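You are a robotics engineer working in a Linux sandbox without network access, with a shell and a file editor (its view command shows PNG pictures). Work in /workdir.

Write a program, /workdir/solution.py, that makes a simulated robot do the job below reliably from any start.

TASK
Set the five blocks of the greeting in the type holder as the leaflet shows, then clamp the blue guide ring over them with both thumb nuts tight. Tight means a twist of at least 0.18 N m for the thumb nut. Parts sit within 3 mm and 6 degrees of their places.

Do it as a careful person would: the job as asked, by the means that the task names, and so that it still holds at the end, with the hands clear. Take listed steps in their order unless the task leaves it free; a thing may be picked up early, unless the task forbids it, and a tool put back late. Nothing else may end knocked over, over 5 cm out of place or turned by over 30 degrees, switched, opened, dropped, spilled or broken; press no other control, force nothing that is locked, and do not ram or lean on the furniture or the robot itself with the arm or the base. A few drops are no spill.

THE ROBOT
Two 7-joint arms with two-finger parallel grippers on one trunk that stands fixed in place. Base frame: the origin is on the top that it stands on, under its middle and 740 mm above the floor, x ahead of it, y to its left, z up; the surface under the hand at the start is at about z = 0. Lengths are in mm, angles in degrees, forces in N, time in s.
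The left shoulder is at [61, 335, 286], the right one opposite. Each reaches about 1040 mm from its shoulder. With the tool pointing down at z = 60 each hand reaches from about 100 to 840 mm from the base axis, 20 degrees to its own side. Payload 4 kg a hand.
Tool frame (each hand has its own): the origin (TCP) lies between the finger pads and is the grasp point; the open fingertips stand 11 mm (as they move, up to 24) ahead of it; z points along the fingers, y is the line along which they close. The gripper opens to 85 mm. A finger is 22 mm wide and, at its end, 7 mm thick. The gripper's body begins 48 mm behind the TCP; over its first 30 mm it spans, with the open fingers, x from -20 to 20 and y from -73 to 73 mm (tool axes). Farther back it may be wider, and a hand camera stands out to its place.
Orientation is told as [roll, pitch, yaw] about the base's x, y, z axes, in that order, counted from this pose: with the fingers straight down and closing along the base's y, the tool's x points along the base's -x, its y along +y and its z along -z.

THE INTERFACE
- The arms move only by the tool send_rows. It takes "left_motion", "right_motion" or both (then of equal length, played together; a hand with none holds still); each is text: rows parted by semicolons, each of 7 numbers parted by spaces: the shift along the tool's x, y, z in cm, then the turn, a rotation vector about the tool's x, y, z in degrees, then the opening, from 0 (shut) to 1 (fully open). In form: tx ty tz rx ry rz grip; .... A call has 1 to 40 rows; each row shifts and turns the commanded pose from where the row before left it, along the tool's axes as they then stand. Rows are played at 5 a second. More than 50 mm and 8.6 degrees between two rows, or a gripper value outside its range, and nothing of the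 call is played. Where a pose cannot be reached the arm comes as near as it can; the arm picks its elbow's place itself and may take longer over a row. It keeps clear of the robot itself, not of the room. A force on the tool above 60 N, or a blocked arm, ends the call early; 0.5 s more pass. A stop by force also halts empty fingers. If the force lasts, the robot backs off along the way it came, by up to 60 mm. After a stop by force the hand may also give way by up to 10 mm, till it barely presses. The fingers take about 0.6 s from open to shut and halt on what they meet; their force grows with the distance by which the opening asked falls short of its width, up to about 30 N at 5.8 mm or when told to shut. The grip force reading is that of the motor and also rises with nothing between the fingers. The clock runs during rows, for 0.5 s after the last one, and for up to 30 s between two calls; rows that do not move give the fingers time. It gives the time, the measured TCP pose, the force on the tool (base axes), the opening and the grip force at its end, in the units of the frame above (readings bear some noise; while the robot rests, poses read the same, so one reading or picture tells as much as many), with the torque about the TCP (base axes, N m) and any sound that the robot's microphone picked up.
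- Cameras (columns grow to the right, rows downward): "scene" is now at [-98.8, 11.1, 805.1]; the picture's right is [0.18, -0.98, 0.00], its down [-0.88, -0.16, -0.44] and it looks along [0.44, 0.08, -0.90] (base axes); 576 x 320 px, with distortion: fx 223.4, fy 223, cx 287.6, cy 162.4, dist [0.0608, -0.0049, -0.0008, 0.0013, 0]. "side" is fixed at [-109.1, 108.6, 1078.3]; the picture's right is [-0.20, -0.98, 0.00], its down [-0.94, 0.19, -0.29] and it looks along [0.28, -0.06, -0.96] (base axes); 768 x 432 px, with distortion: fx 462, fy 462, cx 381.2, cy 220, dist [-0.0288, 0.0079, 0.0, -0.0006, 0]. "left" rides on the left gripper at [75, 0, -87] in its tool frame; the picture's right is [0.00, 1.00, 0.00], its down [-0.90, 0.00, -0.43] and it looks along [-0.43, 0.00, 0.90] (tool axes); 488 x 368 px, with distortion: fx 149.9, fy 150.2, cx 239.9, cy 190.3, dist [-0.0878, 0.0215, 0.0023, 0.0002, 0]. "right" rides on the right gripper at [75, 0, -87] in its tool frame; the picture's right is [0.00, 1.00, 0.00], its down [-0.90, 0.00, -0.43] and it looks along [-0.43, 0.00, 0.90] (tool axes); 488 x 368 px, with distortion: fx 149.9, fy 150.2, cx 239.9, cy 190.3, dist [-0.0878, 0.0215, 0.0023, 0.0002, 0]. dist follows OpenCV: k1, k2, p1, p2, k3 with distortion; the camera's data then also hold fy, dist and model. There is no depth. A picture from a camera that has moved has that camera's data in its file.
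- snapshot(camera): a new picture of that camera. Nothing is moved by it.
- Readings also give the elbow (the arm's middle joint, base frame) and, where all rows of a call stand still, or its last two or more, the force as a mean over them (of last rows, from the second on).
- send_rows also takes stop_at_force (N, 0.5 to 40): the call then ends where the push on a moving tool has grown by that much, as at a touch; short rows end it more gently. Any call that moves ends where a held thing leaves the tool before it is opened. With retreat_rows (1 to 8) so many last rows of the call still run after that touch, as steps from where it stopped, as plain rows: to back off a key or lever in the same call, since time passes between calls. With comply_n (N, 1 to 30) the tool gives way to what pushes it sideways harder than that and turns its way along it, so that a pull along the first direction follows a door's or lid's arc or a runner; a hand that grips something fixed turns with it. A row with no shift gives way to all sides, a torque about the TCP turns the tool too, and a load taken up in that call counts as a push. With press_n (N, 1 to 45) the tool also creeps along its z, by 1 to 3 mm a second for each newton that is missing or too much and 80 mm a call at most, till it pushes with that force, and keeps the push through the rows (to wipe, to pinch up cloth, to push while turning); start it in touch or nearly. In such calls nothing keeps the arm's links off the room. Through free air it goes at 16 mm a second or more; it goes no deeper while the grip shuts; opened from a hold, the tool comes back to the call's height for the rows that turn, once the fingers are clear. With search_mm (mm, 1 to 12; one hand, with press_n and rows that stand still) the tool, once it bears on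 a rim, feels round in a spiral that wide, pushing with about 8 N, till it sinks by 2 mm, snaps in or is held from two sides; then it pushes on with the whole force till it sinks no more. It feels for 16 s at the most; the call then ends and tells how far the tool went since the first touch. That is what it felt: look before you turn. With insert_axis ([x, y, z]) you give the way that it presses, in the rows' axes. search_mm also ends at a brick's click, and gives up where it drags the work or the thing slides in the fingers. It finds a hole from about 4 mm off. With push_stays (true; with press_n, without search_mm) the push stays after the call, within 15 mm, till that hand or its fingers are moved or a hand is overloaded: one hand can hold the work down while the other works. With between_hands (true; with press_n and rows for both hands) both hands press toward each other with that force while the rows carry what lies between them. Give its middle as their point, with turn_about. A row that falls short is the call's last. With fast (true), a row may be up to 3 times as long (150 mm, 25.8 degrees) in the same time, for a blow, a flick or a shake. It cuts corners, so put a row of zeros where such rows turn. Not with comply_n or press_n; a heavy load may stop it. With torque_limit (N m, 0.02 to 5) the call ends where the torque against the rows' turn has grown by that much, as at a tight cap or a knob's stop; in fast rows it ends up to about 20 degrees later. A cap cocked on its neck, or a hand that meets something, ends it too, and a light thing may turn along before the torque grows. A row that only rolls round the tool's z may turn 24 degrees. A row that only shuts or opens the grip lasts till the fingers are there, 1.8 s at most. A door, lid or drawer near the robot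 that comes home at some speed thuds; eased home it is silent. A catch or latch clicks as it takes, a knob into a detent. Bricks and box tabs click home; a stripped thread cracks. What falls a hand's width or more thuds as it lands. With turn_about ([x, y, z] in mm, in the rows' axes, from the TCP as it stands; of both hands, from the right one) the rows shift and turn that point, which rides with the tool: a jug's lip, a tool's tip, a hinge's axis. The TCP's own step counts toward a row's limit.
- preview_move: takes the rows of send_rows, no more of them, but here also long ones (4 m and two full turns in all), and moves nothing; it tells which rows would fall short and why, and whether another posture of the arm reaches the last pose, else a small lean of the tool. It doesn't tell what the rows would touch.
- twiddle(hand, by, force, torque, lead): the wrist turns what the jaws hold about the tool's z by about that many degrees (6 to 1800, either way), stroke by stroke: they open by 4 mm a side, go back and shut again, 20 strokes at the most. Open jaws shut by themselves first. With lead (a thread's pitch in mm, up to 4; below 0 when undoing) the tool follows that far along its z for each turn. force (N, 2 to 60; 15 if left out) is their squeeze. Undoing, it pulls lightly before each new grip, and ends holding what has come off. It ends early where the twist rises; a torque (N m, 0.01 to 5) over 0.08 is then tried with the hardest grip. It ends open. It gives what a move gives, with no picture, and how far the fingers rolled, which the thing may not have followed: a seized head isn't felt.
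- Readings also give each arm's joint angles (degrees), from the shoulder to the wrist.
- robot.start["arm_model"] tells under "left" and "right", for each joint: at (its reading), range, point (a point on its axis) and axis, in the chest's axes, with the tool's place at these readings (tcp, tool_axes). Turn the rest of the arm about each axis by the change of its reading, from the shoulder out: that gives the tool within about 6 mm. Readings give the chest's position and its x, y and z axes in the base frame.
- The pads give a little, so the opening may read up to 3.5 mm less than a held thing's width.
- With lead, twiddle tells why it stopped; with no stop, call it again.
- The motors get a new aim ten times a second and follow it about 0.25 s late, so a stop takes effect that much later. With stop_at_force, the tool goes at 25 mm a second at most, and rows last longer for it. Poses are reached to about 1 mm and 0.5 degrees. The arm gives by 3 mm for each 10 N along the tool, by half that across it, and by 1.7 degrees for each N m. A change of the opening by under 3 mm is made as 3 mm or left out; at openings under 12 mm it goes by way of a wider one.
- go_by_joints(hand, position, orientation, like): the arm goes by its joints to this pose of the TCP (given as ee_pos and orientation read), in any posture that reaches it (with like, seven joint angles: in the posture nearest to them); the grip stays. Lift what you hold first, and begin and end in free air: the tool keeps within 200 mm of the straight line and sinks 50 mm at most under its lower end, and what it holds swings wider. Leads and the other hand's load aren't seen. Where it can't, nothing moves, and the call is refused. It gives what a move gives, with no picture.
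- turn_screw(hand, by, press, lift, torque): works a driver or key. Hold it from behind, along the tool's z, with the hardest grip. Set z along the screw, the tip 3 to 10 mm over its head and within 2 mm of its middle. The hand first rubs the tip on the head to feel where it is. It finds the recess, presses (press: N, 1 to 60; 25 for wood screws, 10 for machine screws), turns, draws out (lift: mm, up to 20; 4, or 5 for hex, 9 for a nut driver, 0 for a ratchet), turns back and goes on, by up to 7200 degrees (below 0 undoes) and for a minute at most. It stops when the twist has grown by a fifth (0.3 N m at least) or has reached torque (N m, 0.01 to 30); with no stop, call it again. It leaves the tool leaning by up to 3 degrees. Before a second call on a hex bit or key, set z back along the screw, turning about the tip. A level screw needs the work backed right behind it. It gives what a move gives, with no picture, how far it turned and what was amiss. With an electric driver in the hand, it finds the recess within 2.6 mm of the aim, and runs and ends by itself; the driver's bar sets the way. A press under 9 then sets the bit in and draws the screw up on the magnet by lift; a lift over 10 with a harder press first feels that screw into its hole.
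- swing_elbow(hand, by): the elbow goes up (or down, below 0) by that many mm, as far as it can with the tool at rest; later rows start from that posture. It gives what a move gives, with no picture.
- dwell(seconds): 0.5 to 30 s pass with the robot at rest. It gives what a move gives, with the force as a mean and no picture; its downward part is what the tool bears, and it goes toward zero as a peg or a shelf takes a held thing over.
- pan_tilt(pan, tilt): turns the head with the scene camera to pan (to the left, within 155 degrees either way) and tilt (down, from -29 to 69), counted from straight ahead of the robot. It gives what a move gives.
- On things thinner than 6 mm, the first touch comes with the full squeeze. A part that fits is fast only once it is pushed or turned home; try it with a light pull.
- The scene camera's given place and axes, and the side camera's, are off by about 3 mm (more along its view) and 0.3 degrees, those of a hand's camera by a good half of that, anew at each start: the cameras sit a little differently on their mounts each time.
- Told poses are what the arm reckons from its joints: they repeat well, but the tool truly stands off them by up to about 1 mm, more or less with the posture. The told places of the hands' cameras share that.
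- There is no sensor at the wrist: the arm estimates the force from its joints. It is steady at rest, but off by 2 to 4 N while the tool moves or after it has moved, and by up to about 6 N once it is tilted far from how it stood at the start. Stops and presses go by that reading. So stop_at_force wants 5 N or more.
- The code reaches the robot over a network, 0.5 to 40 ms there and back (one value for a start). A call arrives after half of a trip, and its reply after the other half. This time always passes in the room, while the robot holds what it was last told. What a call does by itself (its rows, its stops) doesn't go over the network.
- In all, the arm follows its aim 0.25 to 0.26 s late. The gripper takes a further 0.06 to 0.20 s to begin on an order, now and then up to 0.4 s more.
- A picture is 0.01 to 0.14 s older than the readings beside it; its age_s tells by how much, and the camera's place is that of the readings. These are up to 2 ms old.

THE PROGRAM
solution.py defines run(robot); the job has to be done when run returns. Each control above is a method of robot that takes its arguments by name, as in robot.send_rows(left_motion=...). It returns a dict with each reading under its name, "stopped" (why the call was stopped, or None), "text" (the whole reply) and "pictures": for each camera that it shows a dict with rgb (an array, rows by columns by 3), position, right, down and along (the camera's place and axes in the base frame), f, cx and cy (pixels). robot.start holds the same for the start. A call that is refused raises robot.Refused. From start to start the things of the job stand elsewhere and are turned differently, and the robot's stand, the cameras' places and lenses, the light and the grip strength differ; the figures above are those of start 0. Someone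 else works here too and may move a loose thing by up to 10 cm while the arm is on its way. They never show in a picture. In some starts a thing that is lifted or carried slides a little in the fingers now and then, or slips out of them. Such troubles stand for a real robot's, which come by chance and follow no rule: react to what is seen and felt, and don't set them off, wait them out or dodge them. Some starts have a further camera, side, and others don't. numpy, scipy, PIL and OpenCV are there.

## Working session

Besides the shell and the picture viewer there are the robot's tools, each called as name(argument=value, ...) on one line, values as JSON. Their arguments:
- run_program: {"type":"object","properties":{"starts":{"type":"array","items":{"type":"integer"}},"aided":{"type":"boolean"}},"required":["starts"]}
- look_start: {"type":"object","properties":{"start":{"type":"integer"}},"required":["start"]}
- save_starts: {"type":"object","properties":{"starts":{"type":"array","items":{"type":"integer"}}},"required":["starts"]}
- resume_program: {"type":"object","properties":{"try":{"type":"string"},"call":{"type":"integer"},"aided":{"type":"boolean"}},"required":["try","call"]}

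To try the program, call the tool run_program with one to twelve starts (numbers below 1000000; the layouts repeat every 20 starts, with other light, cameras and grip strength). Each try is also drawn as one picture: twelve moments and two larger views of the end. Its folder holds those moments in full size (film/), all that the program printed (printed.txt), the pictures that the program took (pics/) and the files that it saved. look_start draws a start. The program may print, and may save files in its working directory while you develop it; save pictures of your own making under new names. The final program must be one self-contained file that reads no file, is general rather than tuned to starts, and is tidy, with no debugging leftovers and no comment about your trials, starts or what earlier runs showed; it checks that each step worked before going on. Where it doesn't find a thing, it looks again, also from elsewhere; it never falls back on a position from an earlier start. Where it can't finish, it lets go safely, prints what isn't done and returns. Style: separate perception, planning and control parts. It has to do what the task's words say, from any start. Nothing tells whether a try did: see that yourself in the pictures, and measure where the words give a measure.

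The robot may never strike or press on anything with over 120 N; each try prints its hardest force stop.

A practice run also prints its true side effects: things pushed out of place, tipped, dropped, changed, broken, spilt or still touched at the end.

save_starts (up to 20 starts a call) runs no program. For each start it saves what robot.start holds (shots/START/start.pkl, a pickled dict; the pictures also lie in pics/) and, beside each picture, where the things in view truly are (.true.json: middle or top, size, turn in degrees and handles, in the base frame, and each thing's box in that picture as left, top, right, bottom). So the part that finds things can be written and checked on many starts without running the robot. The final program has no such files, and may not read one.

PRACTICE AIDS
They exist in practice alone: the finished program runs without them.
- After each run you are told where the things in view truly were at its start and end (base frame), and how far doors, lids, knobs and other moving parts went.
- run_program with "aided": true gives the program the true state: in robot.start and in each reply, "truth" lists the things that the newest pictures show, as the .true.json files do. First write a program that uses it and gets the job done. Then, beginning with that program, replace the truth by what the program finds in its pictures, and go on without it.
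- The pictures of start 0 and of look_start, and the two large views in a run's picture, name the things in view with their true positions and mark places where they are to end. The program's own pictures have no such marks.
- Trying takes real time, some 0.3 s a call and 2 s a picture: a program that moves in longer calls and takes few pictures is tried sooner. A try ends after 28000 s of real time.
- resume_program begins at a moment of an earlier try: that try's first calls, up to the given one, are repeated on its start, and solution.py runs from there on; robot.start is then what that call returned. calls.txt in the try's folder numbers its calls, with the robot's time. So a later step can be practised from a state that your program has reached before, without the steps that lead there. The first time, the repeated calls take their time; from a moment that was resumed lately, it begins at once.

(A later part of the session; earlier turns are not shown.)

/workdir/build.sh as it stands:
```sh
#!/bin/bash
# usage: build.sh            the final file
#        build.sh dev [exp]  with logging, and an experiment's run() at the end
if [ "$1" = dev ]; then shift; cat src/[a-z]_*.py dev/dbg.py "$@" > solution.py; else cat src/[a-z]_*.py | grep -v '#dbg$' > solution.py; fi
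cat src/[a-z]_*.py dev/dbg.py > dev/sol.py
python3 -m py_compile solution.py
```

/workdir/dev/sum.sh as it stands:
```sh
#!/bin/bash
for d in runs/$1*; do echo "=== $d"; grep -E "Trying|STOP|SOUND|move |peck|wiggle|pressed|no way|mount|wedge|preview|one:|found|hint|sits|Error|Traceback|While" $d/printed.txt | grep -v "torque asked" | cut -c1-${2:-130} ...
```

View /workdir/dev/v.png

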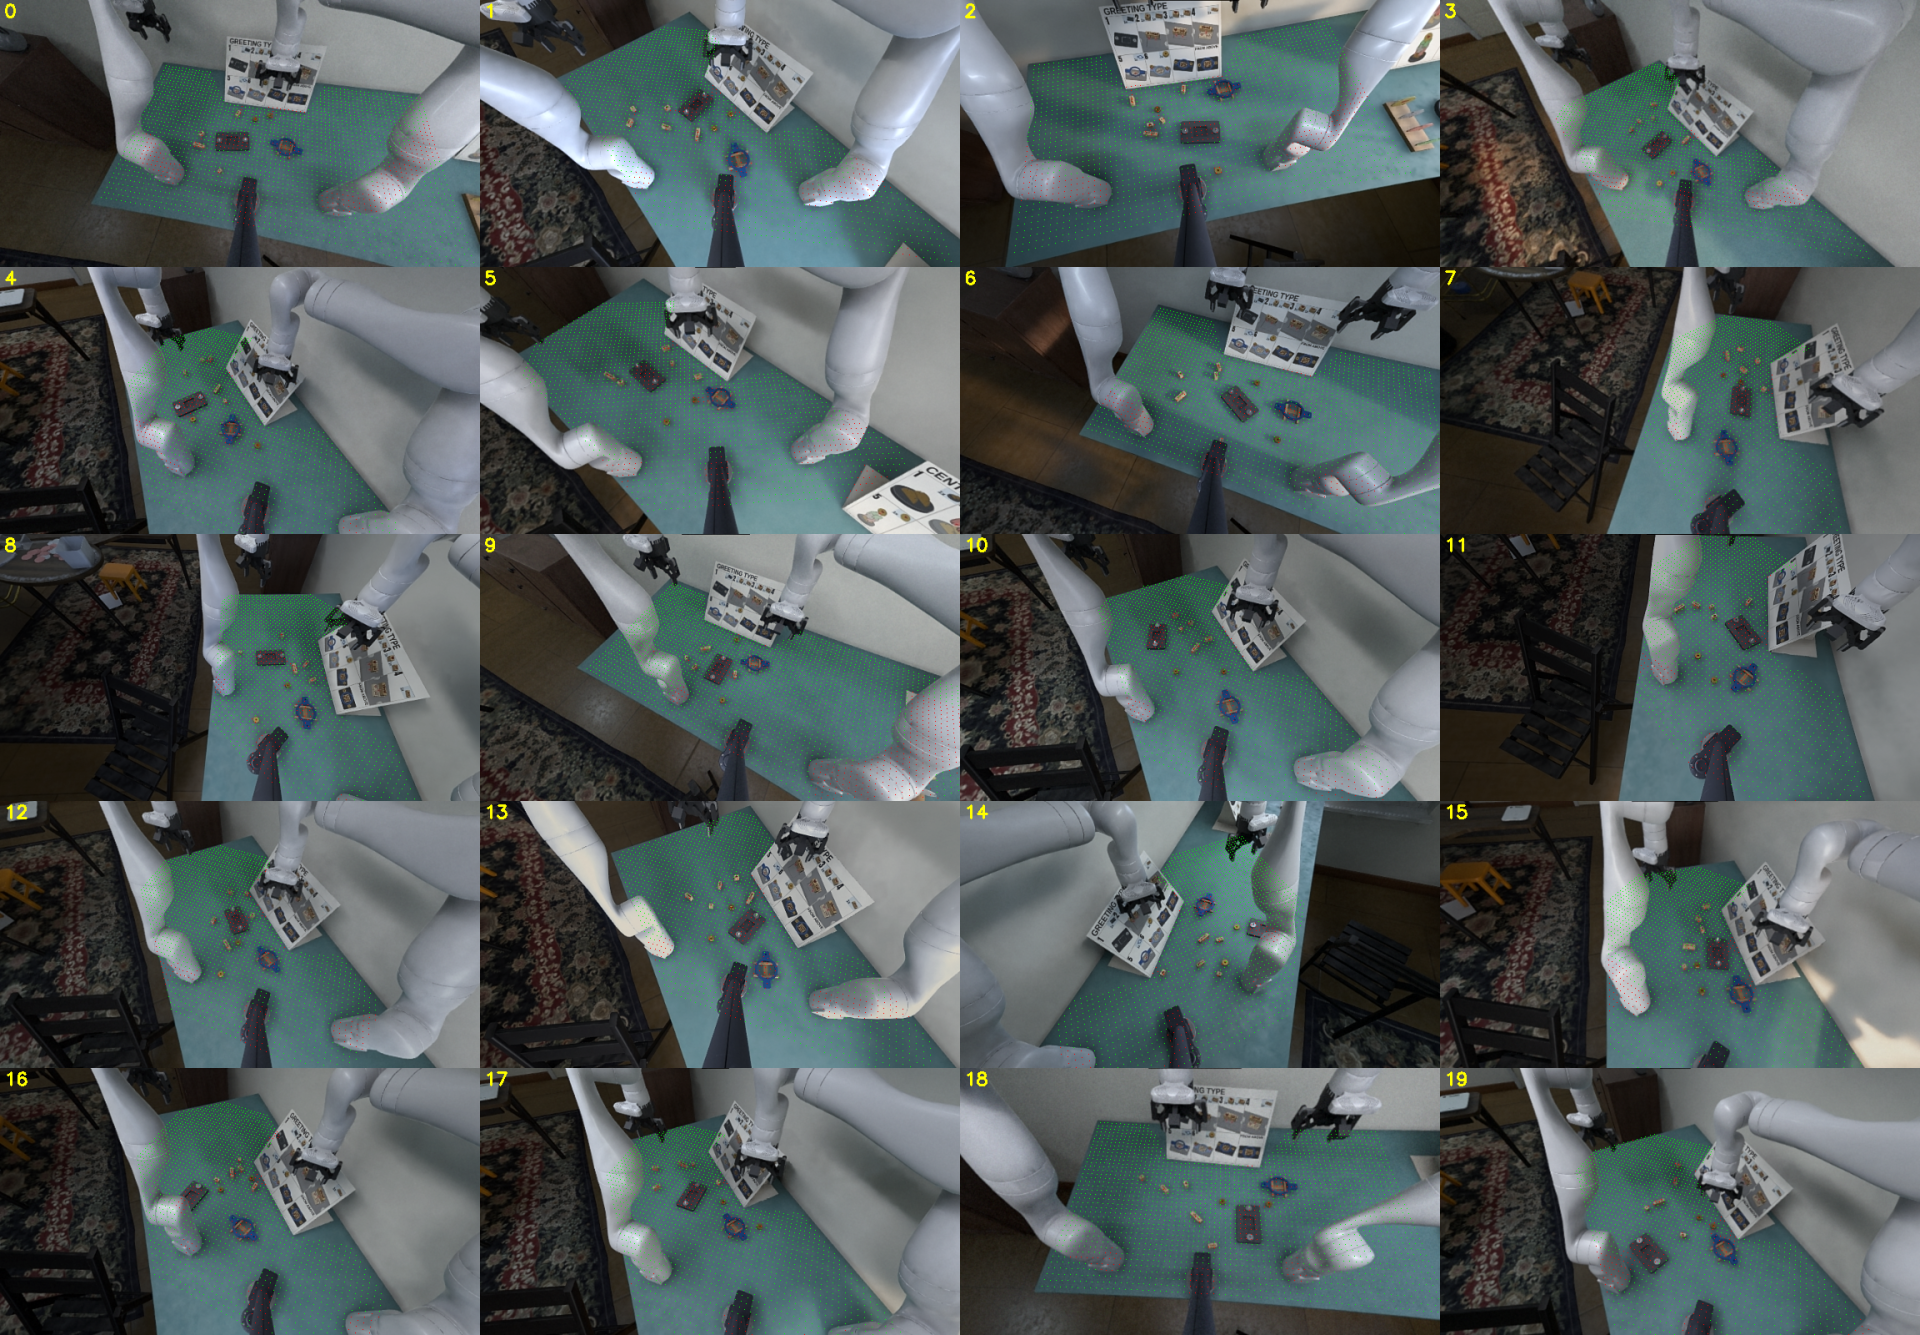

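```bash
cd /workdir && cp -r src backup/src_$(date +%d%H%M) && ./build.sh dev
```

```text
(no output)
```

run_program(starts=[16,12,13,14], aided=true)

```text
start 16: the program ran to its end; ended at 1132 s after 581 calls; force stops 0; side effects: none; picture: runs/019_start16/film.png
truly, at the start (base frame, mm): type holder middle [243.0, 444.0, 22.0], turned 173.0 degrees; have type block middle [418.0, 203.0, 12.0], turned 178.0 degrees; shortest type block middle [534.0, 337.0, 12.0], turned 24.0 degrees; day type block middle [486.0, 308.0, 12.0], turned -116.0 degrees; heart type block middle [374.0, 380.0, 12.0], turned 85.0 degrees; lovely type block middle [445.0, 336.0, 12.0], turned 31.0 degrees; guide ring middle [208.0, 165.0, 15.0], turned -108.0 degrees; thumb nut middle [459.0, 238.0, 8.0], turned -129.0 degrees; thumb nut middle [338.0, 340.0, 8.0], turned 135.0 degrees; leaflet middle [486.0, 51.0, 133.0], turned -133.0 degrees; ring rest middle [208.0, 165.0, 6.0], turned -108.0 degrees
truly, at the end (base frame, mm): type holder middle [286.0, 481.0, 22.0], turned 154.0 degrees; have type block middle [271.0, 472.0, 18.0], turned 154.0 degrees; shortest type block middle [296.0, 460.0, 18.0], turned 154.0 degrees; day type block middle [281.0, 500.0, 18.0], turned 154.0 degrees; heart type block middle [306.0, 488.0, 18.0], turned 154.0 degrees; lovely type block middle [286.0, 482.0, 18.0], turned 154.0 degrees; guide ring middle [286.0, 482.0, 28.0], turned -26.0 degrees; thumb nut middle [232.0, 508.0, 38.0], turned 52.0 degrees; thumb nut middle [340.0, 455.0, 38.0], turned 125.0 degrees
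 0.212), ('heart', 0.217), ('nut', 0.117)]
   [536] view [447. 375.  65.]
   [536] identify [401. 367.  12.] 741 [('a', 0.209), ('nut', 0.055)]
   [539] view [434. 382.  65.]
   [539] holder fit [289.91 477.74   0.28] yaw 155.08 tilt 0.01 0.75 40 17
   [539] identify [401. 367.  12.] 642 [('nut', 0.058)]
   [539] stray nut 645 flat 1.045 [400.62 366.83   8.2 ] yaw -165.77 tilt 0.00 free 1.061 [401.31 366.82   8.46] yaw -131.31 tilt 14.50
   [539] stray purity 0.99
   [539] track nut [-0.2  0.2  0. ] 0.07
   [539] found nut [400.44 367.05   7.51] yaw -165.77 tilt 0.00 False False
   [539] hint holder [286. 482.   0.] 0 0.0 False
   [542] view [305. 452.  65.]
   [542] holder fit [285.45 481.32   0.41] yaw 154.28 tilt 0.01 1.0 72 43
== checkpoint 542 ['nut'] real 1355
   [542] move nut left True False 0 from [400.44 367.05   7.51] yaw -165.77 tilt 0.00 to [231.4  507.36  38.92] yaw -115.72 tilt 0.01 tool [400.44 367.05  27.96] yaw -0.77 tilt 180.00 25.8
   [548] elbow [250. 351. 661.] [245.9 393.  658.1]
   [549] view [399. 367.  76.]
   [549] track nut [-0.2  0.   0. ] 0.047
   [553] grip nut 26.0 [ 0.2 -0.4  0.   0.   0.1 -0.1]
   [554] likeness 0.97
   [554] in hand nut [ 1.48  0.12 -0.   -0.   -0.    0.  ]
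   [555] no way to [207.65 479.94  81.98] yaw 49.28 tilt 178.88
   [558] view [220. 495.  81.]
   [558] holder fit [286.02 481.89   0.42] yaw 154.18 tilt 0.01 1.0 31 33
   [558] likeness 0.97
   [558] in hand nut [-0.05 -0.19 -0.   -0.   -0.    0.  ]
   [561] view [256. 463.  81.]
   [561] holder fit [285.68 481.78   0.51] yaw 154.23 tilt 0.00 0.97 67 37
   [565] settle [ 0.11 -0.52 -0.41  0.05  0.36  0.13]
   [566] view [230. 507.  75.]
   [566] likeness 0.96
   [566] in hand nut [ 0.12  0.07 -0.01  0.   -0.   -0.  ]
   [568] peck [0. 0.] [ 0.5  0.5  5.4 -0.1 -0.3 -0.1]
   [569] twiddle [231.8 508.8  62.4] 38.9 994.5 ['fingers rolled: 960.0', 'strokes: 6']
   [570] twiddle [231.3 508.   60. ] 38.9 1066.3 ['fingers rolled: 910.0', 'strokes: 6']
   [571] STOP the twist at the wrist rose to the torque asked for
   [571] twiddle [232.2 508.1  60. ] 39.1 1105.3 ['fingers rolled: 293.0', 'strokes: 4']
   [572] STOP the twist at the wrist rose to the torque asked for
   [572] twiddle [231.9 507.9  59.8] 38.0 1116.6 ['fingers rolled: 2.0', 'strokes: 2']
   [577] pressed -0.9
== checkpoint 578 [] real 1774
== checkpoint 578 [] real 1774
   [581] elbow [ 59. 337. 707.] [  2.  334.  703.1]
Done: the greeting is set, and the ring is clamped with both nuts tight.

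start 12: the program ran to its end; ended at 1245 s after 378 calls; force stops 0; side effects: none; picture: runs/019_start12/film.png
truly, at the start (base frame, mm): type holder middle [390.0, 240.0, 22.0], turned -140.0 degrees; have type block middle [342.0, 349.0, 12.0], turned 0.0 degrees; shortest type block middle [572.0, 253.0, 12.0], turned -113.0 degrees; day type block middle [552.0, 343.0, 12.0], turned 61.0 degrees; heart type block middle [442.0, 172.0, 12.0], turned 142.0 degrees; lovely type block middle [236.0, 228.0, 12.0], turned 51.0 degrees; guide ring middle [238.0, 22.0, 15.0], turned -124.0 degrees; thumb nut middle [269.0, 184.0, 8.0], turned 5.0 degrees; thumb nut middle [94.0, 197.0, 8.0], turned 23.0 degrees; leaflet middle [534.0, 29.0, 133.0], turned -133.0 degrees; ring rest middle [238.0, 22.0, 6.0], turned -124.0 degrees
truly, at the end (base frame, mm): type holder middle [387.0, 240.0, 22.0], turned -141.0 degrees; have type block middle [385.0, 256.0, 18.0], turned 39.0 degrees; shortest type block middle [364.0, 240.0, 18.0], turned 39.0 degrees; day type block middle [405.0, 236.0, 18.0], turned 39.0 degrees; heart type block middle [384.0, 219.0, 18.0], turned 39.0 degrees; lovely type block middle [387.0, 240.0, 18.0], turned 39.0 degrees; guide ring middle [386.0, 240.0, 28.0], turned 39.0 degrees; thumb nut middle [340.0, 203.0, 38.0], turned 16.0 degrees; thumb nut middle [434.0, 278.0, 38.0], turned 35.0 degrees
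65
   [323] grip nut 25.6 [ 0.1 -1.1  0.2  0.1 -0.2  0.1]
   [327] view [304. 132.  83.]
   [329] set down nut 0.1
== checkpoint 331 ['nut'] real 1417
   [331] hint nut [300. 140.   8.] 0 0.0 False
   [335] view [282. 172.  65.]
   [335] holder fit [386.78 240.61  -0.64] yaw 38.43 tilt 0.02 0.46 41 35
   [335] track nut [-0.2 -0.8  0. ] 0.106
   [335] hint holder [389. 240.  -0.] 0 0.0 False
   [338] view [360. 263.  65.]
   [338] holder fit [386.16 239.88   0.08] yaw 38.41 tilt 0.00 0.66 50 39
   [338] track nut [-0.2  0.4 -0. ] 0.069
   [338] hint holder [389. 240.  -0.] 1 0.0 False
   [341] view [369. 173.  65.]
   [341] holder fit [385.91 239.89  -0.17] yaw 38.36 tilt 0.01 0.99 77 42
   [341] move nut left True False 0 from [299.59 140.09   7.51] yaw 0.12 tilt 0.00 to [432.95 277.13  38.32] yaw 38.36 tilt 0.01 tool [299.59 140.09  27.96] yaw -44.88 tilt 180.00 25.8
   [347] view [299. 141.  76.]
   [347] holder fit [390.79 236.    -0.68] yaw 37.96 tilt 0.03 0.46 39 18
   [347] track nut [-0.3  0.5  0. ] 0.113
   [350] grip nut 25.6 [-0.6  1.  -0.2  0.1  0.1  0.2]
   [351] likeness 0.96
   [351] in hand nut [ 1.49  0.35  0.   -0.   -0.   -0.  ]
   [355] view [394. 283.  81.]
   [355] holder fit [386.18 239.9    0.11] yaw 38.57 tilt 0.00 0.71 34 32
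   [355] likeness 0.98
   [355] in hand nut [-0.21  0.07  0.   -0.   -0.    0.  ]
   [358] view [358. 263.  81.]
   [358] holder fit [386.14 240.    -0.13] yaw 38.52 tilt 0.00 0.75 58 40
   [360] settle [ 0.3   0.05  0.47 -0.23 -0.28  0.12]
   [361] view [429. 278.  74.]
   [361] likeness 0.98
   [361] in hand nut [ 0.07  0.21  0.    0.   -0.   -0.  ]
   [363] peck [0. 0.] [ 0.4  0.2  5.8  0.1  0.2 -0.1]
   [364] twiddle [433.2 277.9  62.2] 39.6 968.6 ['fingers rolled: 940.0', 'strokes: 6']
   [365] twiddle [432.8 278.8  60. ] 38.4 1040.0 ['fingers rolled: 900.0', 'strokes: 6']
   [366] twiddle [433.3 278.5  60.2] 38.8 1111.6 ['fingers rolled: 720.0', 'strokes: 6']
   [367] STOP the twist at the wrist rose to the torque asked for
   [367] twiddle [432.  278.1  62.3] 39.6 1167.2 ['fingers rolled: 476.0', 'strokes: 5']
   [368] twiddle [433.6 278.8  62.4] 38.8 1193.5 ['fingers rolled: 120.0', 'strokes: 4']
   [369] STOP the twist at the wrist rose to the torque asked for
   [369] twiddle [433.1 278.6  63.6] 38.8 1229.1 ['fingers rolled: 103.0', 'strokes: 5']
   [375] pressed 0.7
== checkpoint 376 [] real 2133
== checkpoint 376 [] real 2134
Done: the greeting is set, and the ring is clamped with both nuts tight.

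start 13: the program ran to its end; ended at 1149 s after 294 calls; force stops 0; side effects: none; picture: runs/019_start13/film.png
truly, at the start (base frame, mm): type holder middle [267.0, 23.0, 22.0], turned 158.0 degrees; have type block middle [318.0, 319.0, 12.0], turned 68.0 degrees; shortest type block middle [305.0, 206.0, 12.0], turned -74.0 degrees; day type block middle [423.0, 206.0, 12.0], turned 12.0 degrees; heart type block middle [491.0, 146.0, 12.0], turned 120.0 degrees; lovely type block middle [407.0, 50.0, 12.0], turned -8.0 degrees; guide ring middle [109.0, -103.0, 15.0], turned -163.0 degrees; thumb nut middle [330.0, 117.0, 8.0], turned 72.0 degrees; thumb nut middle [160.0, 151.0, 8.0], turned -56.0 degrees; leaflet middle [459.0, -127.0, 133.0], turned -136.0 degrees; ring rest middle [109.0, -103.0, 6.0], turned -163.0 degrees
truly, at the end (base frame, mm): type holder middle [266.0, 23.0, 22.0], turned 157.0 degrees; have type block middle [252.0, 14.0, 18.0], turned 157.0 degrees; shortest type block middle [277.0, 3.0, 18.0], turned 157.0 degrees; day type block middle [262.0, 41.0, 18.0], turned 157.0 degrees; heart type block middle [286.0, 30.0, 18.0], turned 157.0 degrees; lovely type block middle [266.0, 24.0, 18.0], turned 157.0 degrees; guide ring middle [266.0, 23.0, 28.0], turned 157.0 degrees; thumb nut middle [211.0, 47.0, 38.0], turned 62.0 degrees; thumb nut middle [321.0, 0.0, 38.0], turned -109.0 degrees; leaflet middle [459.0, -127.0, 133.0], turned -136.0 degrees
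gers rolled: 900.0', 'strokes: 6']
   [245] STOP the twist at the wrist rose to the torque asked for
   [245] twiddle [211.8  47.4  61.8] 38.3 538.2 ['fingers rolled: 650.0', 'strokes: 8']
   [246] twiddle [211.4  47.4  62.2] 38.3 555.4 ['fingers rolled: 120.0', 'strokes: 2']
   [247] twiddle [211.1  46.8  64.7] 38.3 633.2 ['fingers rolled: 527.0', 'strokes: 8']
   [249] twiddle [211.1  47.4  60.8] 38.3 701.0 ['fingers rolled: 460.0', 'strokes: 8']
   [250] STOP the twist at the wrist rose to the torque asked for
   [250] twiddle [211.   47.3  60.5] 38.9 714.4 ['fingers rolled: 30.0', 'strokes: 2']
   [256] pressed -0.3
== checkpoint 257 ['nut'] real 1223
== checkpoint 257 ['nut'] real 1223
   [257] move nut right True False 0 from [159.63 149.92   7.48] yaw -0.00 tilt 0.01 to [322.45   0.62  38.46] yaw -22.33 tilt 0.00 tool [159.62 149.92  27.94] yaw 75.00 tilt 179.99 25.8
   [261] view [159. 149.  76.]
   [261] track nut [-0.5  1.2 -0. ] 0.077
   [265] grip nut 25.1 [-0.2 -0.  -0.2 -0.1 -0.2 -0.2]
   [266] likeness 0.95
   [266] in hand nut [ 0.84 -0.33 -0.    0.    0.   -0.  ]
   [270] view [300. -29.  81.]
   [270] holder fit [266.14  23.22  -0.2 ] yaw 157.44 tilt 0.00 0.84 66 37
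   [270] likeness 0.95
   [270] in hand nut [-0.53 -0.06  0.   -0.   -0.   -0.  ]
   [274] settle [ 0.31  0.43  0.02  0.28  0.03 -0.36]
   [275] view [321.  -1.  74.]
   [275] likeness 0.95
   [275] in hand nut [-0.12 -0.07  0.01 -0.   -0.   -0.  ]
   [277] peck [0. 0.] [-0.3  0.3  6.2 -0.3 -0.   0.4]
   [278] twiddle [321.5   0.   62.8] 38.3 813.6 ['fingers rolled: 940.0', 'strokes: 6']
   [279] twiddle [322.3   0.2  61.8] 38.3 885.1 ['fingers rolled: 900.0', 'strokes: 6']
   [280] twiddle [322.3   0.4  62.1] 38.3 957.6 ['fingers rolled: 433.0', 'strokes: 8']
   [281] twiddle [322.2   0.1  63.6] 38.3 1034.9 ['fingers rolled: 373.0', 'strokes: 9']
   [283] STOP the twist at the wrist rose to the torque asked for
   [283] twiddle [322.2   0.3  60.7] 38.9 1047.4 ['fingers rolled: 2.0', 'strokes: 2']
   [284] twiddle [322.4   0.   60.5] 38.3 1056.6 ['fingers rolled: 120.0', 'strokes: 2']
   [285] twiddle [322.6  -0.7  61.1] 38.3 1123.0 ['fingers rolled: 529.0', 'strokes: 8']
   [286] STOP the twist at the wrist rose to the torque asked for
   [286] twiddle [322.4  -0.8  61.1] 38.9 1134.5 ['fingers rolled: 2.0', 'strokes: 2']
   [291] pressed -0.1
== checkpoint 292 [] real 2040
== checkpoint 292 [] real 2040
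Done: the greeting is set, and the ring is clamped with both nuts tight.

start 14: the program ran to its end; ended at 333 s after 297 calls; force stops 0; side effects: none; picture: runs/019_start14/film.png
truly, at the start (base frame, mm): type holder middle [238.0, -512.0, 22.0], turned 49.0 degrees; have type block middle [210.0, -171.0, 12.0], turned 102.0 degrees; shortest type block middle [137.0, -220.0, 12.0], turned 44.0 degrees; day type block middle [278.0, -296.0, 12.0], turned -99.0 degrees; heart type block middle [237.0, -16.0, 12.0], turned 125.0 degrees; lovely type block middle [316.0, -235.0, 12.0], turned 107.0 degrees; guide ring middle [488.0, -325.0, 15.0], turned -45.0 degrees; thumb nut middle [306.0, -400.0, 8.0], turned -180.0 degrees; thumb nut middle [172.0, -266.0, 8.0], turned -8.0 degrees; leaflet middle [465.0, -29.0, 133.0], turned -41.0 degrees; ring rest middle [488.0, -325.0, 6.0], turned -45.0 degrees
truly, at the end (base frame, mm): type holder middle [238.0, -512.0, 22.0], turned 49.0 degrees; have type block middle [210.0, -171.0, 12.0], turned 102.0 degrees; shortest type block middle [215.0, -516.0, 18.0], turned 48.0 degrees; day type block middle [278.0, -296.0, 12.0], turned -99.0 degrees; heart type block middle [237.0, -16.0, 12.0], turned 125.0 degrees; lovely type block middle [316.0, -235.0, 12.0], turned 107.0 degrees; guide ring middle [488.0, -325.0, 15.0], turned -45.0 degrees; thumb nut middle [306.0, -400.0, 8.0], turned -180.0 degrees; thumb nut middle [172.0, -266.0, 8.0], turned -8.0 degrees; ring rest middle [488.0, -325.0, 6.0], turned -45.0 degrees
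 15, 16 (row 5: joint 6, 7 at its end (1 is at the shoulder); short by 36.0 mm and 2.0 degrees; another posture of the arm reaches the last pose)
   [289] preview right hand would fall short: row 6, 7, 8, 9, 10, 11, 12, 13, 14, 15, 16, 17, 18, 19, 20 (row 6: joint 6, 7 at its end (1 is at the shoulder); short by 23.0 mm and 1.0 degrees; another posture of the arm reaches the last pose)
   [290] preview right hand would fall short: row 1, 2, 3, 4, 11, 12, 13, 14, 15, 16, 17, 18, 19, 20 (row 1: joint 6, 7 at its end (1 is at the shoulder); short by 6.0 mm and 0.0 degrees; another posture of the arm reaches the last pose)
   [291] preview right hand would fall short: row 11, 12, 13, 14, 15, 16, 17, 18, 19, 20 (row 11: joint 6, 7 at its end (1 is at the shoulder); short by 20.0 mm and 1.0 degrees; another posture of the arm reaches the last pose)
   [292] preview right hand would fall short: row 1, 2, 3, 10, 11, 12, 13, 14, 15, 16, 17, 18, 19, 20, 23 (row 1: joint 6, 7 at its end (1 is at the shoulder); short by 4.0 mm and 0.0 degrees; another posture of the arm reaches the last pose)
   [292] no way to [ 202.39 -682.43  520.  ] yaw -158.00 tilt 165.00
   [293] preview right hand would fall short: row 4, 5, 6, 7, 8, 9, 10, 11, 12, 13, 14, 15, 16 (row 4: joint 6, 7 at its end (1 is at the shoulder); short by 12.0 mm and 1.0 degrees; another posture of the arm reaches the last pose)
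   [294] preview right hand would fall short: row 6, 7, 8, 9, 10, 11, 12, 13, 14, 15, 16, 17, 18, 19, 20 (row 6: joint 6, 7 at its end (1 is at the shoulder); short by 23.0 mm and 1.0 degrees; another posture of the arm reaches the last pose)
   [295] preview right hand would fall short: row 1, 2, 3, 4, 10, 11, 12, 13, 14, 15, 16, 17, 18, 19, 20 (row 1: joint 6, 7 at its end (1 is at the shoulder); short by 6.0 mm and 0.0 degrees; another posture of the arm reaches the last pose)
   [296] preview right hand would fall short: row 11, 12, 13, 14, 15, 16, 17, 18, 19, 20 (row 11: joint 6, 7 at its end (1 is at the shoulder); short by 30.0 mm and 2.0 degrees; another posture of the arm reaches the last pose)
   [297] preview right hand would fall short: row 1, 2, 3, 9, 10, 11, 12, 13, 14, 15, 16, 17, 18, 19, 20, 23 (row 1: joint 6, 7 at its end (1 is at the shoulder); short by 4.0 mm and 0.0 degrees; another posture of the arm reaches the last pose)
   [297] no way to [ 250.05 -659.18  520.  ] yaw -150.00 tilt 165.00
Not done: have, heart, day, lovely, ring, nut, nut (too many setbacks).
```

```bash
cd /workdir; grep -v "preview" runs/019_start14/printed.txt | cut -c1-200 | head -120; grep -c preview runs/019_start14/printed.txt
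```

```text
== checkpoint 0 ['a'] real 1
   [6] hint holder [ 240. -512.    0.] 0 1.86 False
   [9] view [ 273. -498.   65.]
   [9] holder fit [ 238.48 -512.21   -3.94] yaw 48.61 tilt 0.09 0.92 187 34
   [12] view [ 264. -487.   65.]
   [12] holder fit [ 239.33 -512.37   -3.76] yaw 48.52 tilt 0.08 0.92 192 33
   [15] view [ 233. -503.   66.]
   [15] holder fit [ 239.23 -510.24   -3.51] yaw 48.60 tilt 0.02 0.89 124 25
   [15] identify [ 306. -404.   12.] 724 [('day', 0.357), ('nut', 0.092)]
   [18] view [ 213. -534.   66.]
   [18] holder fit [ 236.93 -510.47   -3.8 ] yaw 48.46 tilt 0.09 0.91 189 32
   [18] mount [ 0.85  1.09 -3.79 -0.17 -0.24  0.02] [ 238.1  -511.43   -0.09] yaw 48.47 tilt 0.07 0.93 513
   [18] hint unknown [ 285. -300.   12.] 0 2.0 False
   [21] view [ 302. -330.   65.]
   [21] identify [ 172. -265.   12.] 660 [('a', 0.291), ('nut', 0.084)]
   [21] identify [ 316. -231.   12.] 1243 [('lovely', 0.086), ('heart', 0.249)]
   [21] sureness lovely 0.6
   [21] identify [ 278. -296.   12.] 556 [('day', 0.055), ('heart', 0.257), ('nut', 0.365)]
   [21] sureness day 0.91
   [21] hint unknown [ 216. -174.   12.] 0 1.99 False
   [21] no way to [ 247.97 -186.98   65.01] yaw 157.64 tilt 180.00
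   [24] elbow [ 218. -258.  669.] [ 243.  -312.   663.8]
   [25] view [ 317. -215.   65.]
   [25] track nut [-0.2  0.5 -0. ] 0.067
   [25] track lovely [-0.5  0.5  0.1] 0.078
   [25] sureness lovely 1.16
   [25] track day [-0.5  0.7  0.7] 0.08
   [25] sureness day 1.35
   [25] identify [ 208. -168.   12.] 697 [('have', 0.066), ('heart', 0.276)]
   [25] sureness have 1.03
   [25] hint unknown [ 143. -225.   12.] 0 2.0 False
   [30] view [ 177. -220.   64.]
   [30] track nut [-0.6 -2.2  0. ] 0.063
   [30] identify [ 139. -221.   12.] 347 [('a', 0.04), ('heart', 0.249), ('nut', 0.373)]
   [30] sureness a 0.69
   [30] identify [ 211. -172.   12.] 983 [('have', 0.166), ('a', 0.133)]
   [30] identify [ 211. -172.   12.] 983 [('have', 0.166), ('a', 0.133)]
   [30] hint unknown [241. -18.  12.] 0 2.0 False
   [32] no way to [271.44 -35.55  65.01] yaw 149.86 tilt 180.00
   [32] no way to [251.08 -19.3   65.01] yaw 172.36 tilt 180.00
   [32] no way to [207.34 -26.95  65.01] yaw 14.86 tilt 180.00
   [32] no way to [206.48 -13.32  65.01] yaw -7.64 tilt 180.00
   [32] no way to [238.61  -8.31  65.01] yaw 104.86 tilt 180.00
   [35] view [ 226. -127.   66.]
   [35] track have [-0.6  0.5 -0.4] 0.072
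   [35] sureness have 1.74
   [35] identify [237. -13.  12.] 442 [('heart', 0.055), ('a', 0.23), ('nut', 0.378)]
   [35] sureness heart 1.33
   [35] hint ring [ 491. -324.   18.] 0 0.0 False
   [38] view [ 459. -337.   66.]
   [38] ring fit [ 488.29 -323.76   17.79] yaw 134.62 tilt 0.75 0.99 176 28 32 32.0
   [38] leaflet [ 404.76 -100.69    0.  ] yaw -41.32 tilt 0.00
   [38] thing holder [ 238.1  -511.43   -0.09] yaw 48.47 tilt 0.07 True 0.0
   [38] thing nut [ 305.69 -403.44    7.5 ] yaw 0.00 tilt 0.00 True 0.0
   [38] thing nut [ 172.11 -267.15    7.49] yaw 0.00 tilt 0.01 True 0.0
   [38] thing lovely [ 314.99 -233.67   11.5 ] yaw 106.59 tilt 0.01 True 1.16
   [38] thing day [ 277.24 -294.46   11.5 ] yaw -98.98 tilt 0.00 True 1.35
   [38] thing have [ 209.25 -169.09   11.5 ] yaw 101.31 tilt 0.01 True 1.74
   [38] thing a [ 137.08 -221.27   11.5 ] yaw 44.05 tilt 0.00 True 0.69
   [38] thing heart [236.7  -15.66  11.5 ] yaw 124.70 tilt 0.00 True 1.33
   [38] thing ring [ 488.29 -323.76   18.  ] yaw 134.62 tilt 0.00 True 0.0
   [38] thing rest [ 488.29 -323.76    0.  ] yaw 134.62 tilt 0.00 False 0.0
== checkpoint 38 ['a'] real 84
   [38] move a right False False 0 from [ 137.08 -221.27   11.5 ] yaw 44.05 tilt 0.00 to [ 360.  -360.    11.5] yaw 30.00 tilt 0.00 tool [ 144.2  -214.37   33.75] yaw 44.05 tilt 156.00 14.0
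   [39] no way to [ 144.2  -214.37   79.1 ] yaw 44.05 tilt 156.00
Trying again: no way to the a
== checkpoint 39 ['a'] real 86
   [40] move a right False False 0 from [ 137.08 -221.27   11.5 ] yaw 44.05 tilt 0.00 to [ 360.  -360.    11.5] yaw 30.00 tilt 0.00 tool [ 147.38 -211.3    33.2 ] yaw 44.05 tilt 144.00 14.0
   [41] no way to [ 147.38 -211.3    78.34] yaw 44.05 tilt 144.00
Trying again: no way to the a
== checkpoint 41 ['a'] real 90
   [41] move a right False False 0 from [ 137.08 -221.27   11.5 ] yaw 44.05 tilt 0.00 to [ 360.  -360.    11.5] yaw 0.00 tilt 0.00 tool [ 127.14 -211.     33.13] yaw 134.05 tilt 144.00 18.0
   [45] elbow [   8. -111.  642.] [ 63.8 -97.1 636. ]
   [46] view [ 127. -211.   79.]
   [50] view [ 180. -219.   76.]
   [50] track nut [-0.6  1.9  0. ] 0.049
   [50] track have [-0.8 -0.8  1.2] 0.316
   [50] track a [-0.9  2.6  0.8] 0.053
   [50] sureness a 1.07
Trying again: the arm fell short
== checkpoint 51 ['a'] real 113
   [51] hint a [ 136. -219.   12.] 0 1.07 True
   [54] elbow [  59. -336.  707.] [   0.1 -332.9  702. ]
   [57] view [ 171. -214.   64.]
   [57] track nut [ 0.7 -1.6  0. ] 0.064
   [57] identify [ 211. -171.   12.] 1091 [('have', 0.127), ('a', 0.132)]
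   [60] view [ 146. -222.   65.]
   [60] track nut [-0.5 -0.6  0. ] 0.064
   [60] identify [ 212. -182.   12.] 487 [('heart', 0.167), ('a', 0.118), ('nut', 0.228)]
   [63] view [ 130. -183.   65.]
   [63] track nut [-0.5  2.2  0. ] 0.072
   [66] elbow [107.  26. 573.] [ 55.1  17.1 566.9]
   [67] view [ 143. -215.   65.]
   [67] track nut [-0.9 -0.9 -0. ] 0.057
   [67] track have [-2.1 -2.4  0.4] 0.056
   [67] sureness have 2.57
   [67] identify [ 276. -297.   12.] 939 [('day', 0.102), ('have', 0.218)]
   [67] stray a 374 flat 0.457 [ 136.5  -220.05   12.92] yaw 41.57 tilt 180.00 free 0.470 [ 136.84 -220.13   13.59] yaw -139.36 tilt 5.62
   [67] stray purity 0.68
   [67] stray day 374 flat 0.083 [ 139.34 -218.62   15.  ] yaw -148.71 tilt 90.00 free 0.102 [ 138.76 -219.07   16.37] yaw -162.49 tilt 97.59
   [67] stray purity 0.13
   [67] stray lovely 374 flat -0.160 [ 139.67 -218.59   26.51] yaw -158.10 tilt 90.00 free -0.126 [ 137.6  -218.91   27.75] yaw -3.32 tilt 83.50
   [67] stray purity -0.24
   [67] hint unknown [ 276. -297.   12.] 0 0.96 False
   [72] elbow [ 212. -328.  679.] [ 213.2 -382.   674. ]
   [73] view [ 294. -328.   66.]
   [73] track nut [2.5 0.6 0. ] 0.077
   [73] identify [ 316. -231.   12.] 1265 [('lovely', 0.093), ('heart', 0.227)]
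   [73] identify [ 279. -296.   12.] 563 [('day', 0.054), ('heart', 0.227), ('nut', 0.331)]
   [73] sureness day 0.85
   [73] identify [ 316. -231.   12.] 1265 [('lovely', 0.093), ('heart', 0.227)]
   [73] hint unknown [ 316. -231.   12.] 0 2.0 False
   [76] view [ 328. -265.   66.]
   [76] track nut [-0.4 -0.2  0. ] 0.068
   [76] identify [ 315. -234.   12.] 904 [('lovely', 0.06), ('heart', 0.241)]
   [76] sureness lovely 0.85
   [80] hint a [ 136. -219.   12.] 1 1.07 True
   [83] view [ 124. -220.   65.]
   [83] track nut [-2.8 -0.8 -0. ] 0.053
   [83] track have [-0.6 -0.2  0.1] 0.056
40
```

```bash
cd /workdir && grep -h "N m" runs/*/printed.txt | cut -c1-260 | sort | uniq -c | sort -rn | head -20; dev/sum.sh 019_start1[236] 150 | grep -v " sits \|preview" | cut -c1-150
```

```text
      1    [499] STOP it turns too hard, or the strokes slip, at about 0.27 N m
=== runs/019_start12
   [6] hint holder [402. 238.   0.] 0 1.69 False
   [19] mount [ 0.39 -1.3  -0.18 -0.03 -0.09  0.  ] [389.19 240.4   -0.  ] yaw 40.36 tilt 0.05 0.9 542
   [19] hint unknown [563. 339.  12.] 0 2.0 False
   [22] hint ring [260.  21.  18.] 0 0.0 False
   [25] hint unknown [103. 194.  12.] 0 2.0 False
   [30] move a left True False 0 from [571.16 253.39  11.5 ] yaw -113.48 tilt 0.00 to [366.41 239.42  17.5 ] yaw 40.36 tilt 0.05 tool [571.16 253.39  
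   [61] move have left True False 0 from [341.43 348.5   11.45] yaw -0.55 tilt 0.03 to [386.8  256.65  17.59] yaw 40.51 tilt 0.01 tool [341.43 348.49 
   [95] move heart left True False 0 from [441.27 172.06  11.5 ] yaw 141.21 tilt 0.02 to [386.28 219.49  17.7 ] yaw 40.46 tilt 0.01 tool [441.28 172.0
   [117] hint ring [255.  47.  18.] 0 0.0 False
   [127] move day left True False 0 from [551.12 343.45  11.5 ] yaw 61.54 tilt 0.00 to [406.8  237.04  17.79] yaw 40.30 tilt 0.03 tool [551.12 343.45 
   [158] move lovely left False False 0 from [235.52 228.67  11.49] yaw 51.32 tilt 0.04 to [360.  360.   11.5] yaw 60.00 tilt 0.00 tool [238.82 226.02
   [173] hint lovely [360. 360.  12.] 0 0.0 False
   [177] move lovely left True False 0 from [360.18 360.1   11.5 ] yaw 59.38 tilt 0.00 to [388.66 240.05  17.31] yaw 40.49 tilt 0.03 tool [360.18 360.
   [195] wedge True 2.1
   [206] pressed 0.6
   [214] move ring left True False 0 from [237.32  23.3   18.  ] yaw 55.72 tilt 0.00 to [388.98 240.52  31.02] yaw -139.72 tilt 0.04 tool [269.63   1.
   [237] peck [0. 0.] [ 0.9 -0.1 -1.5 -0.2 -0.4  0.1]
   [246] move nut left True False 0 from [268.65 184.46   7.56] yaw 0.00 tilt 0.01 to [435.11 278.26  38.24] yaw 40.53 tilt 0.01 tool [268.66 184.46  
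Trying again: the holder is not where it can be filled
   [270] hint nut [361. 340.   8.] 0 0.0 False
   [280] move nut left True False 0 from [359.8  340.34   7.51] yaw 59.80 tilt 0.00 to [343.86 200.5   38.18] yaw 40.53 tilt 0.01 tool [359.79 340.34 
   [299] peck [0. 0.] [ 0.8 -0.5  6.1 -0.1  0.2 -0.2]
   [315] pressed 0.5
   [316] move nut left False False 0 from [ 95.15 198.16   7.49] yaw 0.00 tilt 0.00 to [300.  140.    7.5] yaw 0.00 tilt 0.00 tool [100.02 189.72  29.
   [331] hint nut [300. 140.   8.] 0 0.0 False
   [335] hint holder [389. 240.  -0.] 0 0.0 False
   [338] hint holder [389. 240.  -0.] 1 0.0 False
   [341] move nut left True False 0 from [299.59 140.09   7.51] yaw 0.12 tilt 0.00 to [432.95 277.13  38.32] yaw 38.36 tilt 0.01 tool [299.59 140.09  
   [363] peck [0. 0.] [ 0.4  0.2  5.8  0.1  0.2 -0.1]
   [375] pressed 0.7
Done: the greeting is set, and the ring is clamped with both nuts tight.
=== runs/019_start13
   [7] hint holder [270.  28.   0.] 0 1.78 False
   [19] mount [-0.7  -0.89 -1.52 -0.19 -0.45  0.  ] [267.06  23.23  -0.03] yaw 157.67 tilt 0.03 0.94 578
   [19] hint unknown [412.  53.  12.] 0 2.0 False
   [23] hint unknown [428. 210.  12.] 0 2.0 False
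   [26] hint unknown [310. 209.  12.] 0 7.0 False
   [29] hint ring [ 108. -100.   18.] 0 0.0 False
   [32] move a right True False 0 from [305.8  205.25  11.5 ] yaw -73.20 tilt 0.00 to [278.38   3.44  17.48] yaw 157.67 tilt 0.03 tool [305.8  205.25 
   [60] move have right True False 0 from [317.39 319.08  11.51] yaw 68.11 tilt 0.01 to [253.75  13.92  17.46] yaw 157.62 tilt 0.02 tool [317.4  319.0
   [86] hint ring [129. -99.  18.] 0 0.0 False
   [96] move heart right True False 0 from [490.74 146.66  11.5 ] yaw 119.59 tilt 0.00 to [286.36  30.52  17.79] yaw 157.82 tilt 0.01 tool [490.74 146
   [124] move day right True False 0 from [423.55 206.02  11.51] yaw 12.42 tilt 0.00 to [261.35  40.53  17.84] yaw 157.80 tilt 0.01 tool [423.55 206.0
   [155] move lovely right True False 0 from [406.22  50.4   11.51] yaw -8.48 tilt 0.02 to [266.76  23.31  17.67] yaw 157.84 tilt 0.01 tool [406.22  5
   [177] wedge True 2.4
   [188] pressed -0.1
   [196] move ring right True False 0 from [ 108.59 -102.57   18.  ] yaw 17.24 tilt 0.00 to [267.38  23.48  31.06] yaw -22.45 tilt 0.01 tool [ 97.   -
   [214] peck [0. 0.] [ 0.7  0.2 -0.7 -0.3 -0.2  0.2]
   [223] move nut right True False 0 from [330.32 116.31   7.51] yaw -0.00 tilt 0.01 to [211.49  46.22  38.3 ] yaw 22.72 tilt 0.01 tool [330.32 116.31
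   [242] peck [0. 0.] [-0.6  0.4  6.  -0.  -0.  -0.1]
   [256] pressed -0.3
   [257] move nut right True False 0 from [159.63 149.92   7.48] yaw -0.00 tilt 0.01 to [322.45   0.62  38.46] yaw -22.33 tilt 0.00 tool [159.62 149.9
   [277] peck [0. 0.] [-0.3  0.3  6.2 -0.3 -0.   0.4]
   [291] pressed -0.1
Done: the greeting is set, and the ring is clamped with both nuts tight.
=== runs/019_start16
   [6] hint holder [246. 442.   0.] 0 1.37 False
   [19] mount [-2.89  0.69  1.86 -0.03 -0.19 -0.05] [243.04 443.94   0.49] yaw 173.53 tilt 0.05 0.95 579
   [19] hint unknown [337. 338.  12.] 0 3.0 False
   [22] hint unknown [459. 236.  12.] 0 1.96 False
   [25] hint unknown [537. 337.  12.] 0 3.98 False
   [28] hint ring [206. 160.  18.] 0 0.0 False
   [42] hint holder [287. 482.   0.] 0 0.0 False
   [46] move a left True False 0 from [533.97 337.41  11.5 ] yaw 24.33 tilt 0.00 to [295.94 461.8   17.92] yaw 154.53 tilt 0.01 tool [533.97 337.41  3
   [57] STOP stopped in row 9 (left hand): the held thing left the tool; the commanded pose is now the measured one
Trying again: stopped in row 9 (left hand): the held thing left the tool; the commanded pose is now the measured one
   [58] hint a [483. 382.   8.] 0 0.0 True
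   [62] move a left True False 0 from [496.88 370.5   11.5 ] yaw 48.86 tilt 0.00 to [295.94 461.8   17.92] yaw 154.53 tilt 0.01 tool [496.88 370.5   3
   [87] hint unknown [420. 203.  12.] 0 2.0 False
   [101] hint unknown [459. 236.  12.] 0 1.96 False
   [105] move have left True False 0 from [417.46 203.3   11.51] yaw 178.02 tilt 0.01 to [271.56 473.49  18.02] yaw 154.53 tilt 0.03 tool [417.46 203.
   [142] move heart left True False 0 from [374.63 380.82  11.5 ] yaw 85.71 tilt 0.02 to [306.01 487.97  18.  ] yaw 154.65 tilt 0.01 tool [374.62 380.
   [170] move day left True False 0 from [485.51 308.59  11.52] yaw -115.80 tilt 0.00 to [281.51 499.42  17.91] yaw 154.55 tilt 0.01 tool [485.51 308.
   [205] move lovely left True False 0 from [444.28 335.99  11.53] yaw 31.15 tilt 0.01 to [285.92 481.77  17.98] yaw 154.56 tilt 0.01 tool [444.29 335
   [216] STOP stopped in row 31 (left hand): the held thing left the tool; the commanded pose is now the measured one
Trying again: stopped in row 31 (left hand): the held thing left the tool; the commanded pose is now the measured one
   [217] hint lovely [295. 444.   8.] 0 0.0 True
   [232] found lovely [327.03 431.34  26.5 ] yaw 146.59 tilt 0.00 False True
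   [232] move lovely left False True 0 from [327.03 431.34  26.5 ] yaw 146.59 tilt 0.00 to [420.  420.   11.5] yaw 180.00 tilt 0.00 tool [341.75 421.6
   [246] hint lovely [420. 420.  11.] 0 0.0 True
   [260] found lovely [420.12 420.72  11.51] yaw -179.85 tilt 0.00 False False
   [266] move lovely left True False 0 from [420.12 420.72  11.51] yaw -179.85 tilt 0.00 to [285.83 481.97  17.88] yaw 154.54 tilt 0.02 tool [420.12 4
   [285] wedge True 3.6
   [296] pressed -0.4
   [304] move ring left True False 0 from [207.8  164.61  18.  ] yaw -107.58 tilt 0.00 to [285.87 481.9   31.52] yaw -25.43 tilt 0.03 tool [245.08 152
   [320] STOP stopped in row 6 (left hand): the held thing left the tool; the commanded pose is now the measured one
Trying again: stopped in row 6 (left hand): the held thing left the tool; the commanded pose is now the measured one
   [322] hint ring [207. 165.   8.] 0 0.0 True
   [336] no way to [223.05 147.15  66.7 ] yaw -48.28 tilt 165.00
   [347] no way to [192.1  133.27  65.01] yaw 64.22 tilt 180.00
   [352] no way to [229.98 153.26  86.69] yaw 61.46 tilt 150.00
   [357] no way to [159.48  65.73  65.01] yaw 64.22 tilt 180.00
   [362] no way to [208.87 114.46  86.69] yaw 61.46 tilt 150.00
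   [367] no way to [181.19 141.49 105.01] yaw 41.72 tilt 180.00
   [372] no way to [167.83  56.37  76.5 ] yaw 63.53 tilt 165.00
   [372] found ring [206.53 165.16  18.  ] yaw 72.65 tilt 0.00 False False
   [372] hint unknown [101. 597.  12.] 0 0.34 False
Trying again: the arm fell short
   [380] hint unknown [101. 597.  12.] 1 0.34 False
   [387] hint unknown [459. 236.  12.] 0 2.0 False
   [399] move ring left True False 0 from [206.53 165.16  18.  ] yaw 72.65 tilt 0.00 to [285.85 482.07  31.4 ] yaw 154.56 tilt 0.04 tool [243.85 153.5
   [427] peck [0. 0.] [ 0.1  0.3 16.5  0.1  0.2 -0. ]
   [429] peck [0.6 0. ] [ 1.3 -0.1 -1.9 -0.   0.2 -0. ]
   [435] hint unknown [459. 236.  12.] 0 2.0 False
   [446] move nut left True False 0 from [336.39 339.52   7.51] yaw 0.00 tilt 0.01 to [339.96 456.2   39.2 ] yaw 19.54 tilt 0.01 tool [336.39 339.52  
   [469] peck [0. 0.] [ 0.7  0.   5.6 -0.1 -0.1  0.2]
   [478] pressed -0.7
   [479] move nut left True False 0 from [459.49 238.62   7.52] yaw 0.00 tilt 0.00 to [231.4  507.45  38.84] yaw 64.53 tilt 0.00 tool [459.49 238.63  
   [490] no way to [207.77 479.71  82.17] yaw 49.54 tilt 179.06
   [492] STOP stopped in row 7 (left hand): the held thing left the tool; the commanded pose is now the measured one
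Trying again: stopped in row 7 (left hand): the held thing left the tool; the commanded pose is now the measured one
   [493] hint nut [467. 381.   8.] 0 0.0 True
   [509] found nut [439.43 373.98   7.5 ] yaw 135.60 tilt 180.00 False True
   [509] move nut left False True 1 from [439.43 373.98   7.5 ] yaw 135.60 tilt 180.00 to [520.  380.   12.9] yaw 120.00 tilt 90.00 tool [435.78 359.7
   [515] no way to [435.78 359.77  73.67] yaw 75.60 tilt 120.00
Trying again: no way to the nut
   [516] move nut left False True 1 from [439.43 373.98   7.5 ] yaw 135.60 tilt 180.00 to [520.  380.   12.7] yaw -60.00 tilt 90.00 tool [435.51 388.0
   [525] STOP stopped in row 7 (left hand): the held thing left the tool; the commanded pose is now the measured one
Trying again: stopped in row 7 (left hand): the held thing left the tool; the commanded pose is now the measured one
   [526] hint nut [440. 374.   8.] 0 0.0 True
   [539] found nut [400.44 367.05   7.51] yaw -165.77 tilt 0.00 False False
   [539] hint holder [286. 482.   0.] 0 0.0 False
   [542] move nut left True False 0 from [400.44 367.05   7.51] yaw -165.77 tilt 0.00 to [231.4  507.36  38.92] yaw -115.72 tilt 0.01 tool [400.44 367
   [555] no way to [207.65 479.94  81.98] yaw 49.28 tilt 178.88
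   [568] peck [0. 0.] [ 0.5  0.5  5.4 -0.1 -0.3 -0.1]
   [577] pressed -0.9
Done: the greeting is set, and the ring is clamped with both nuts tight.
```

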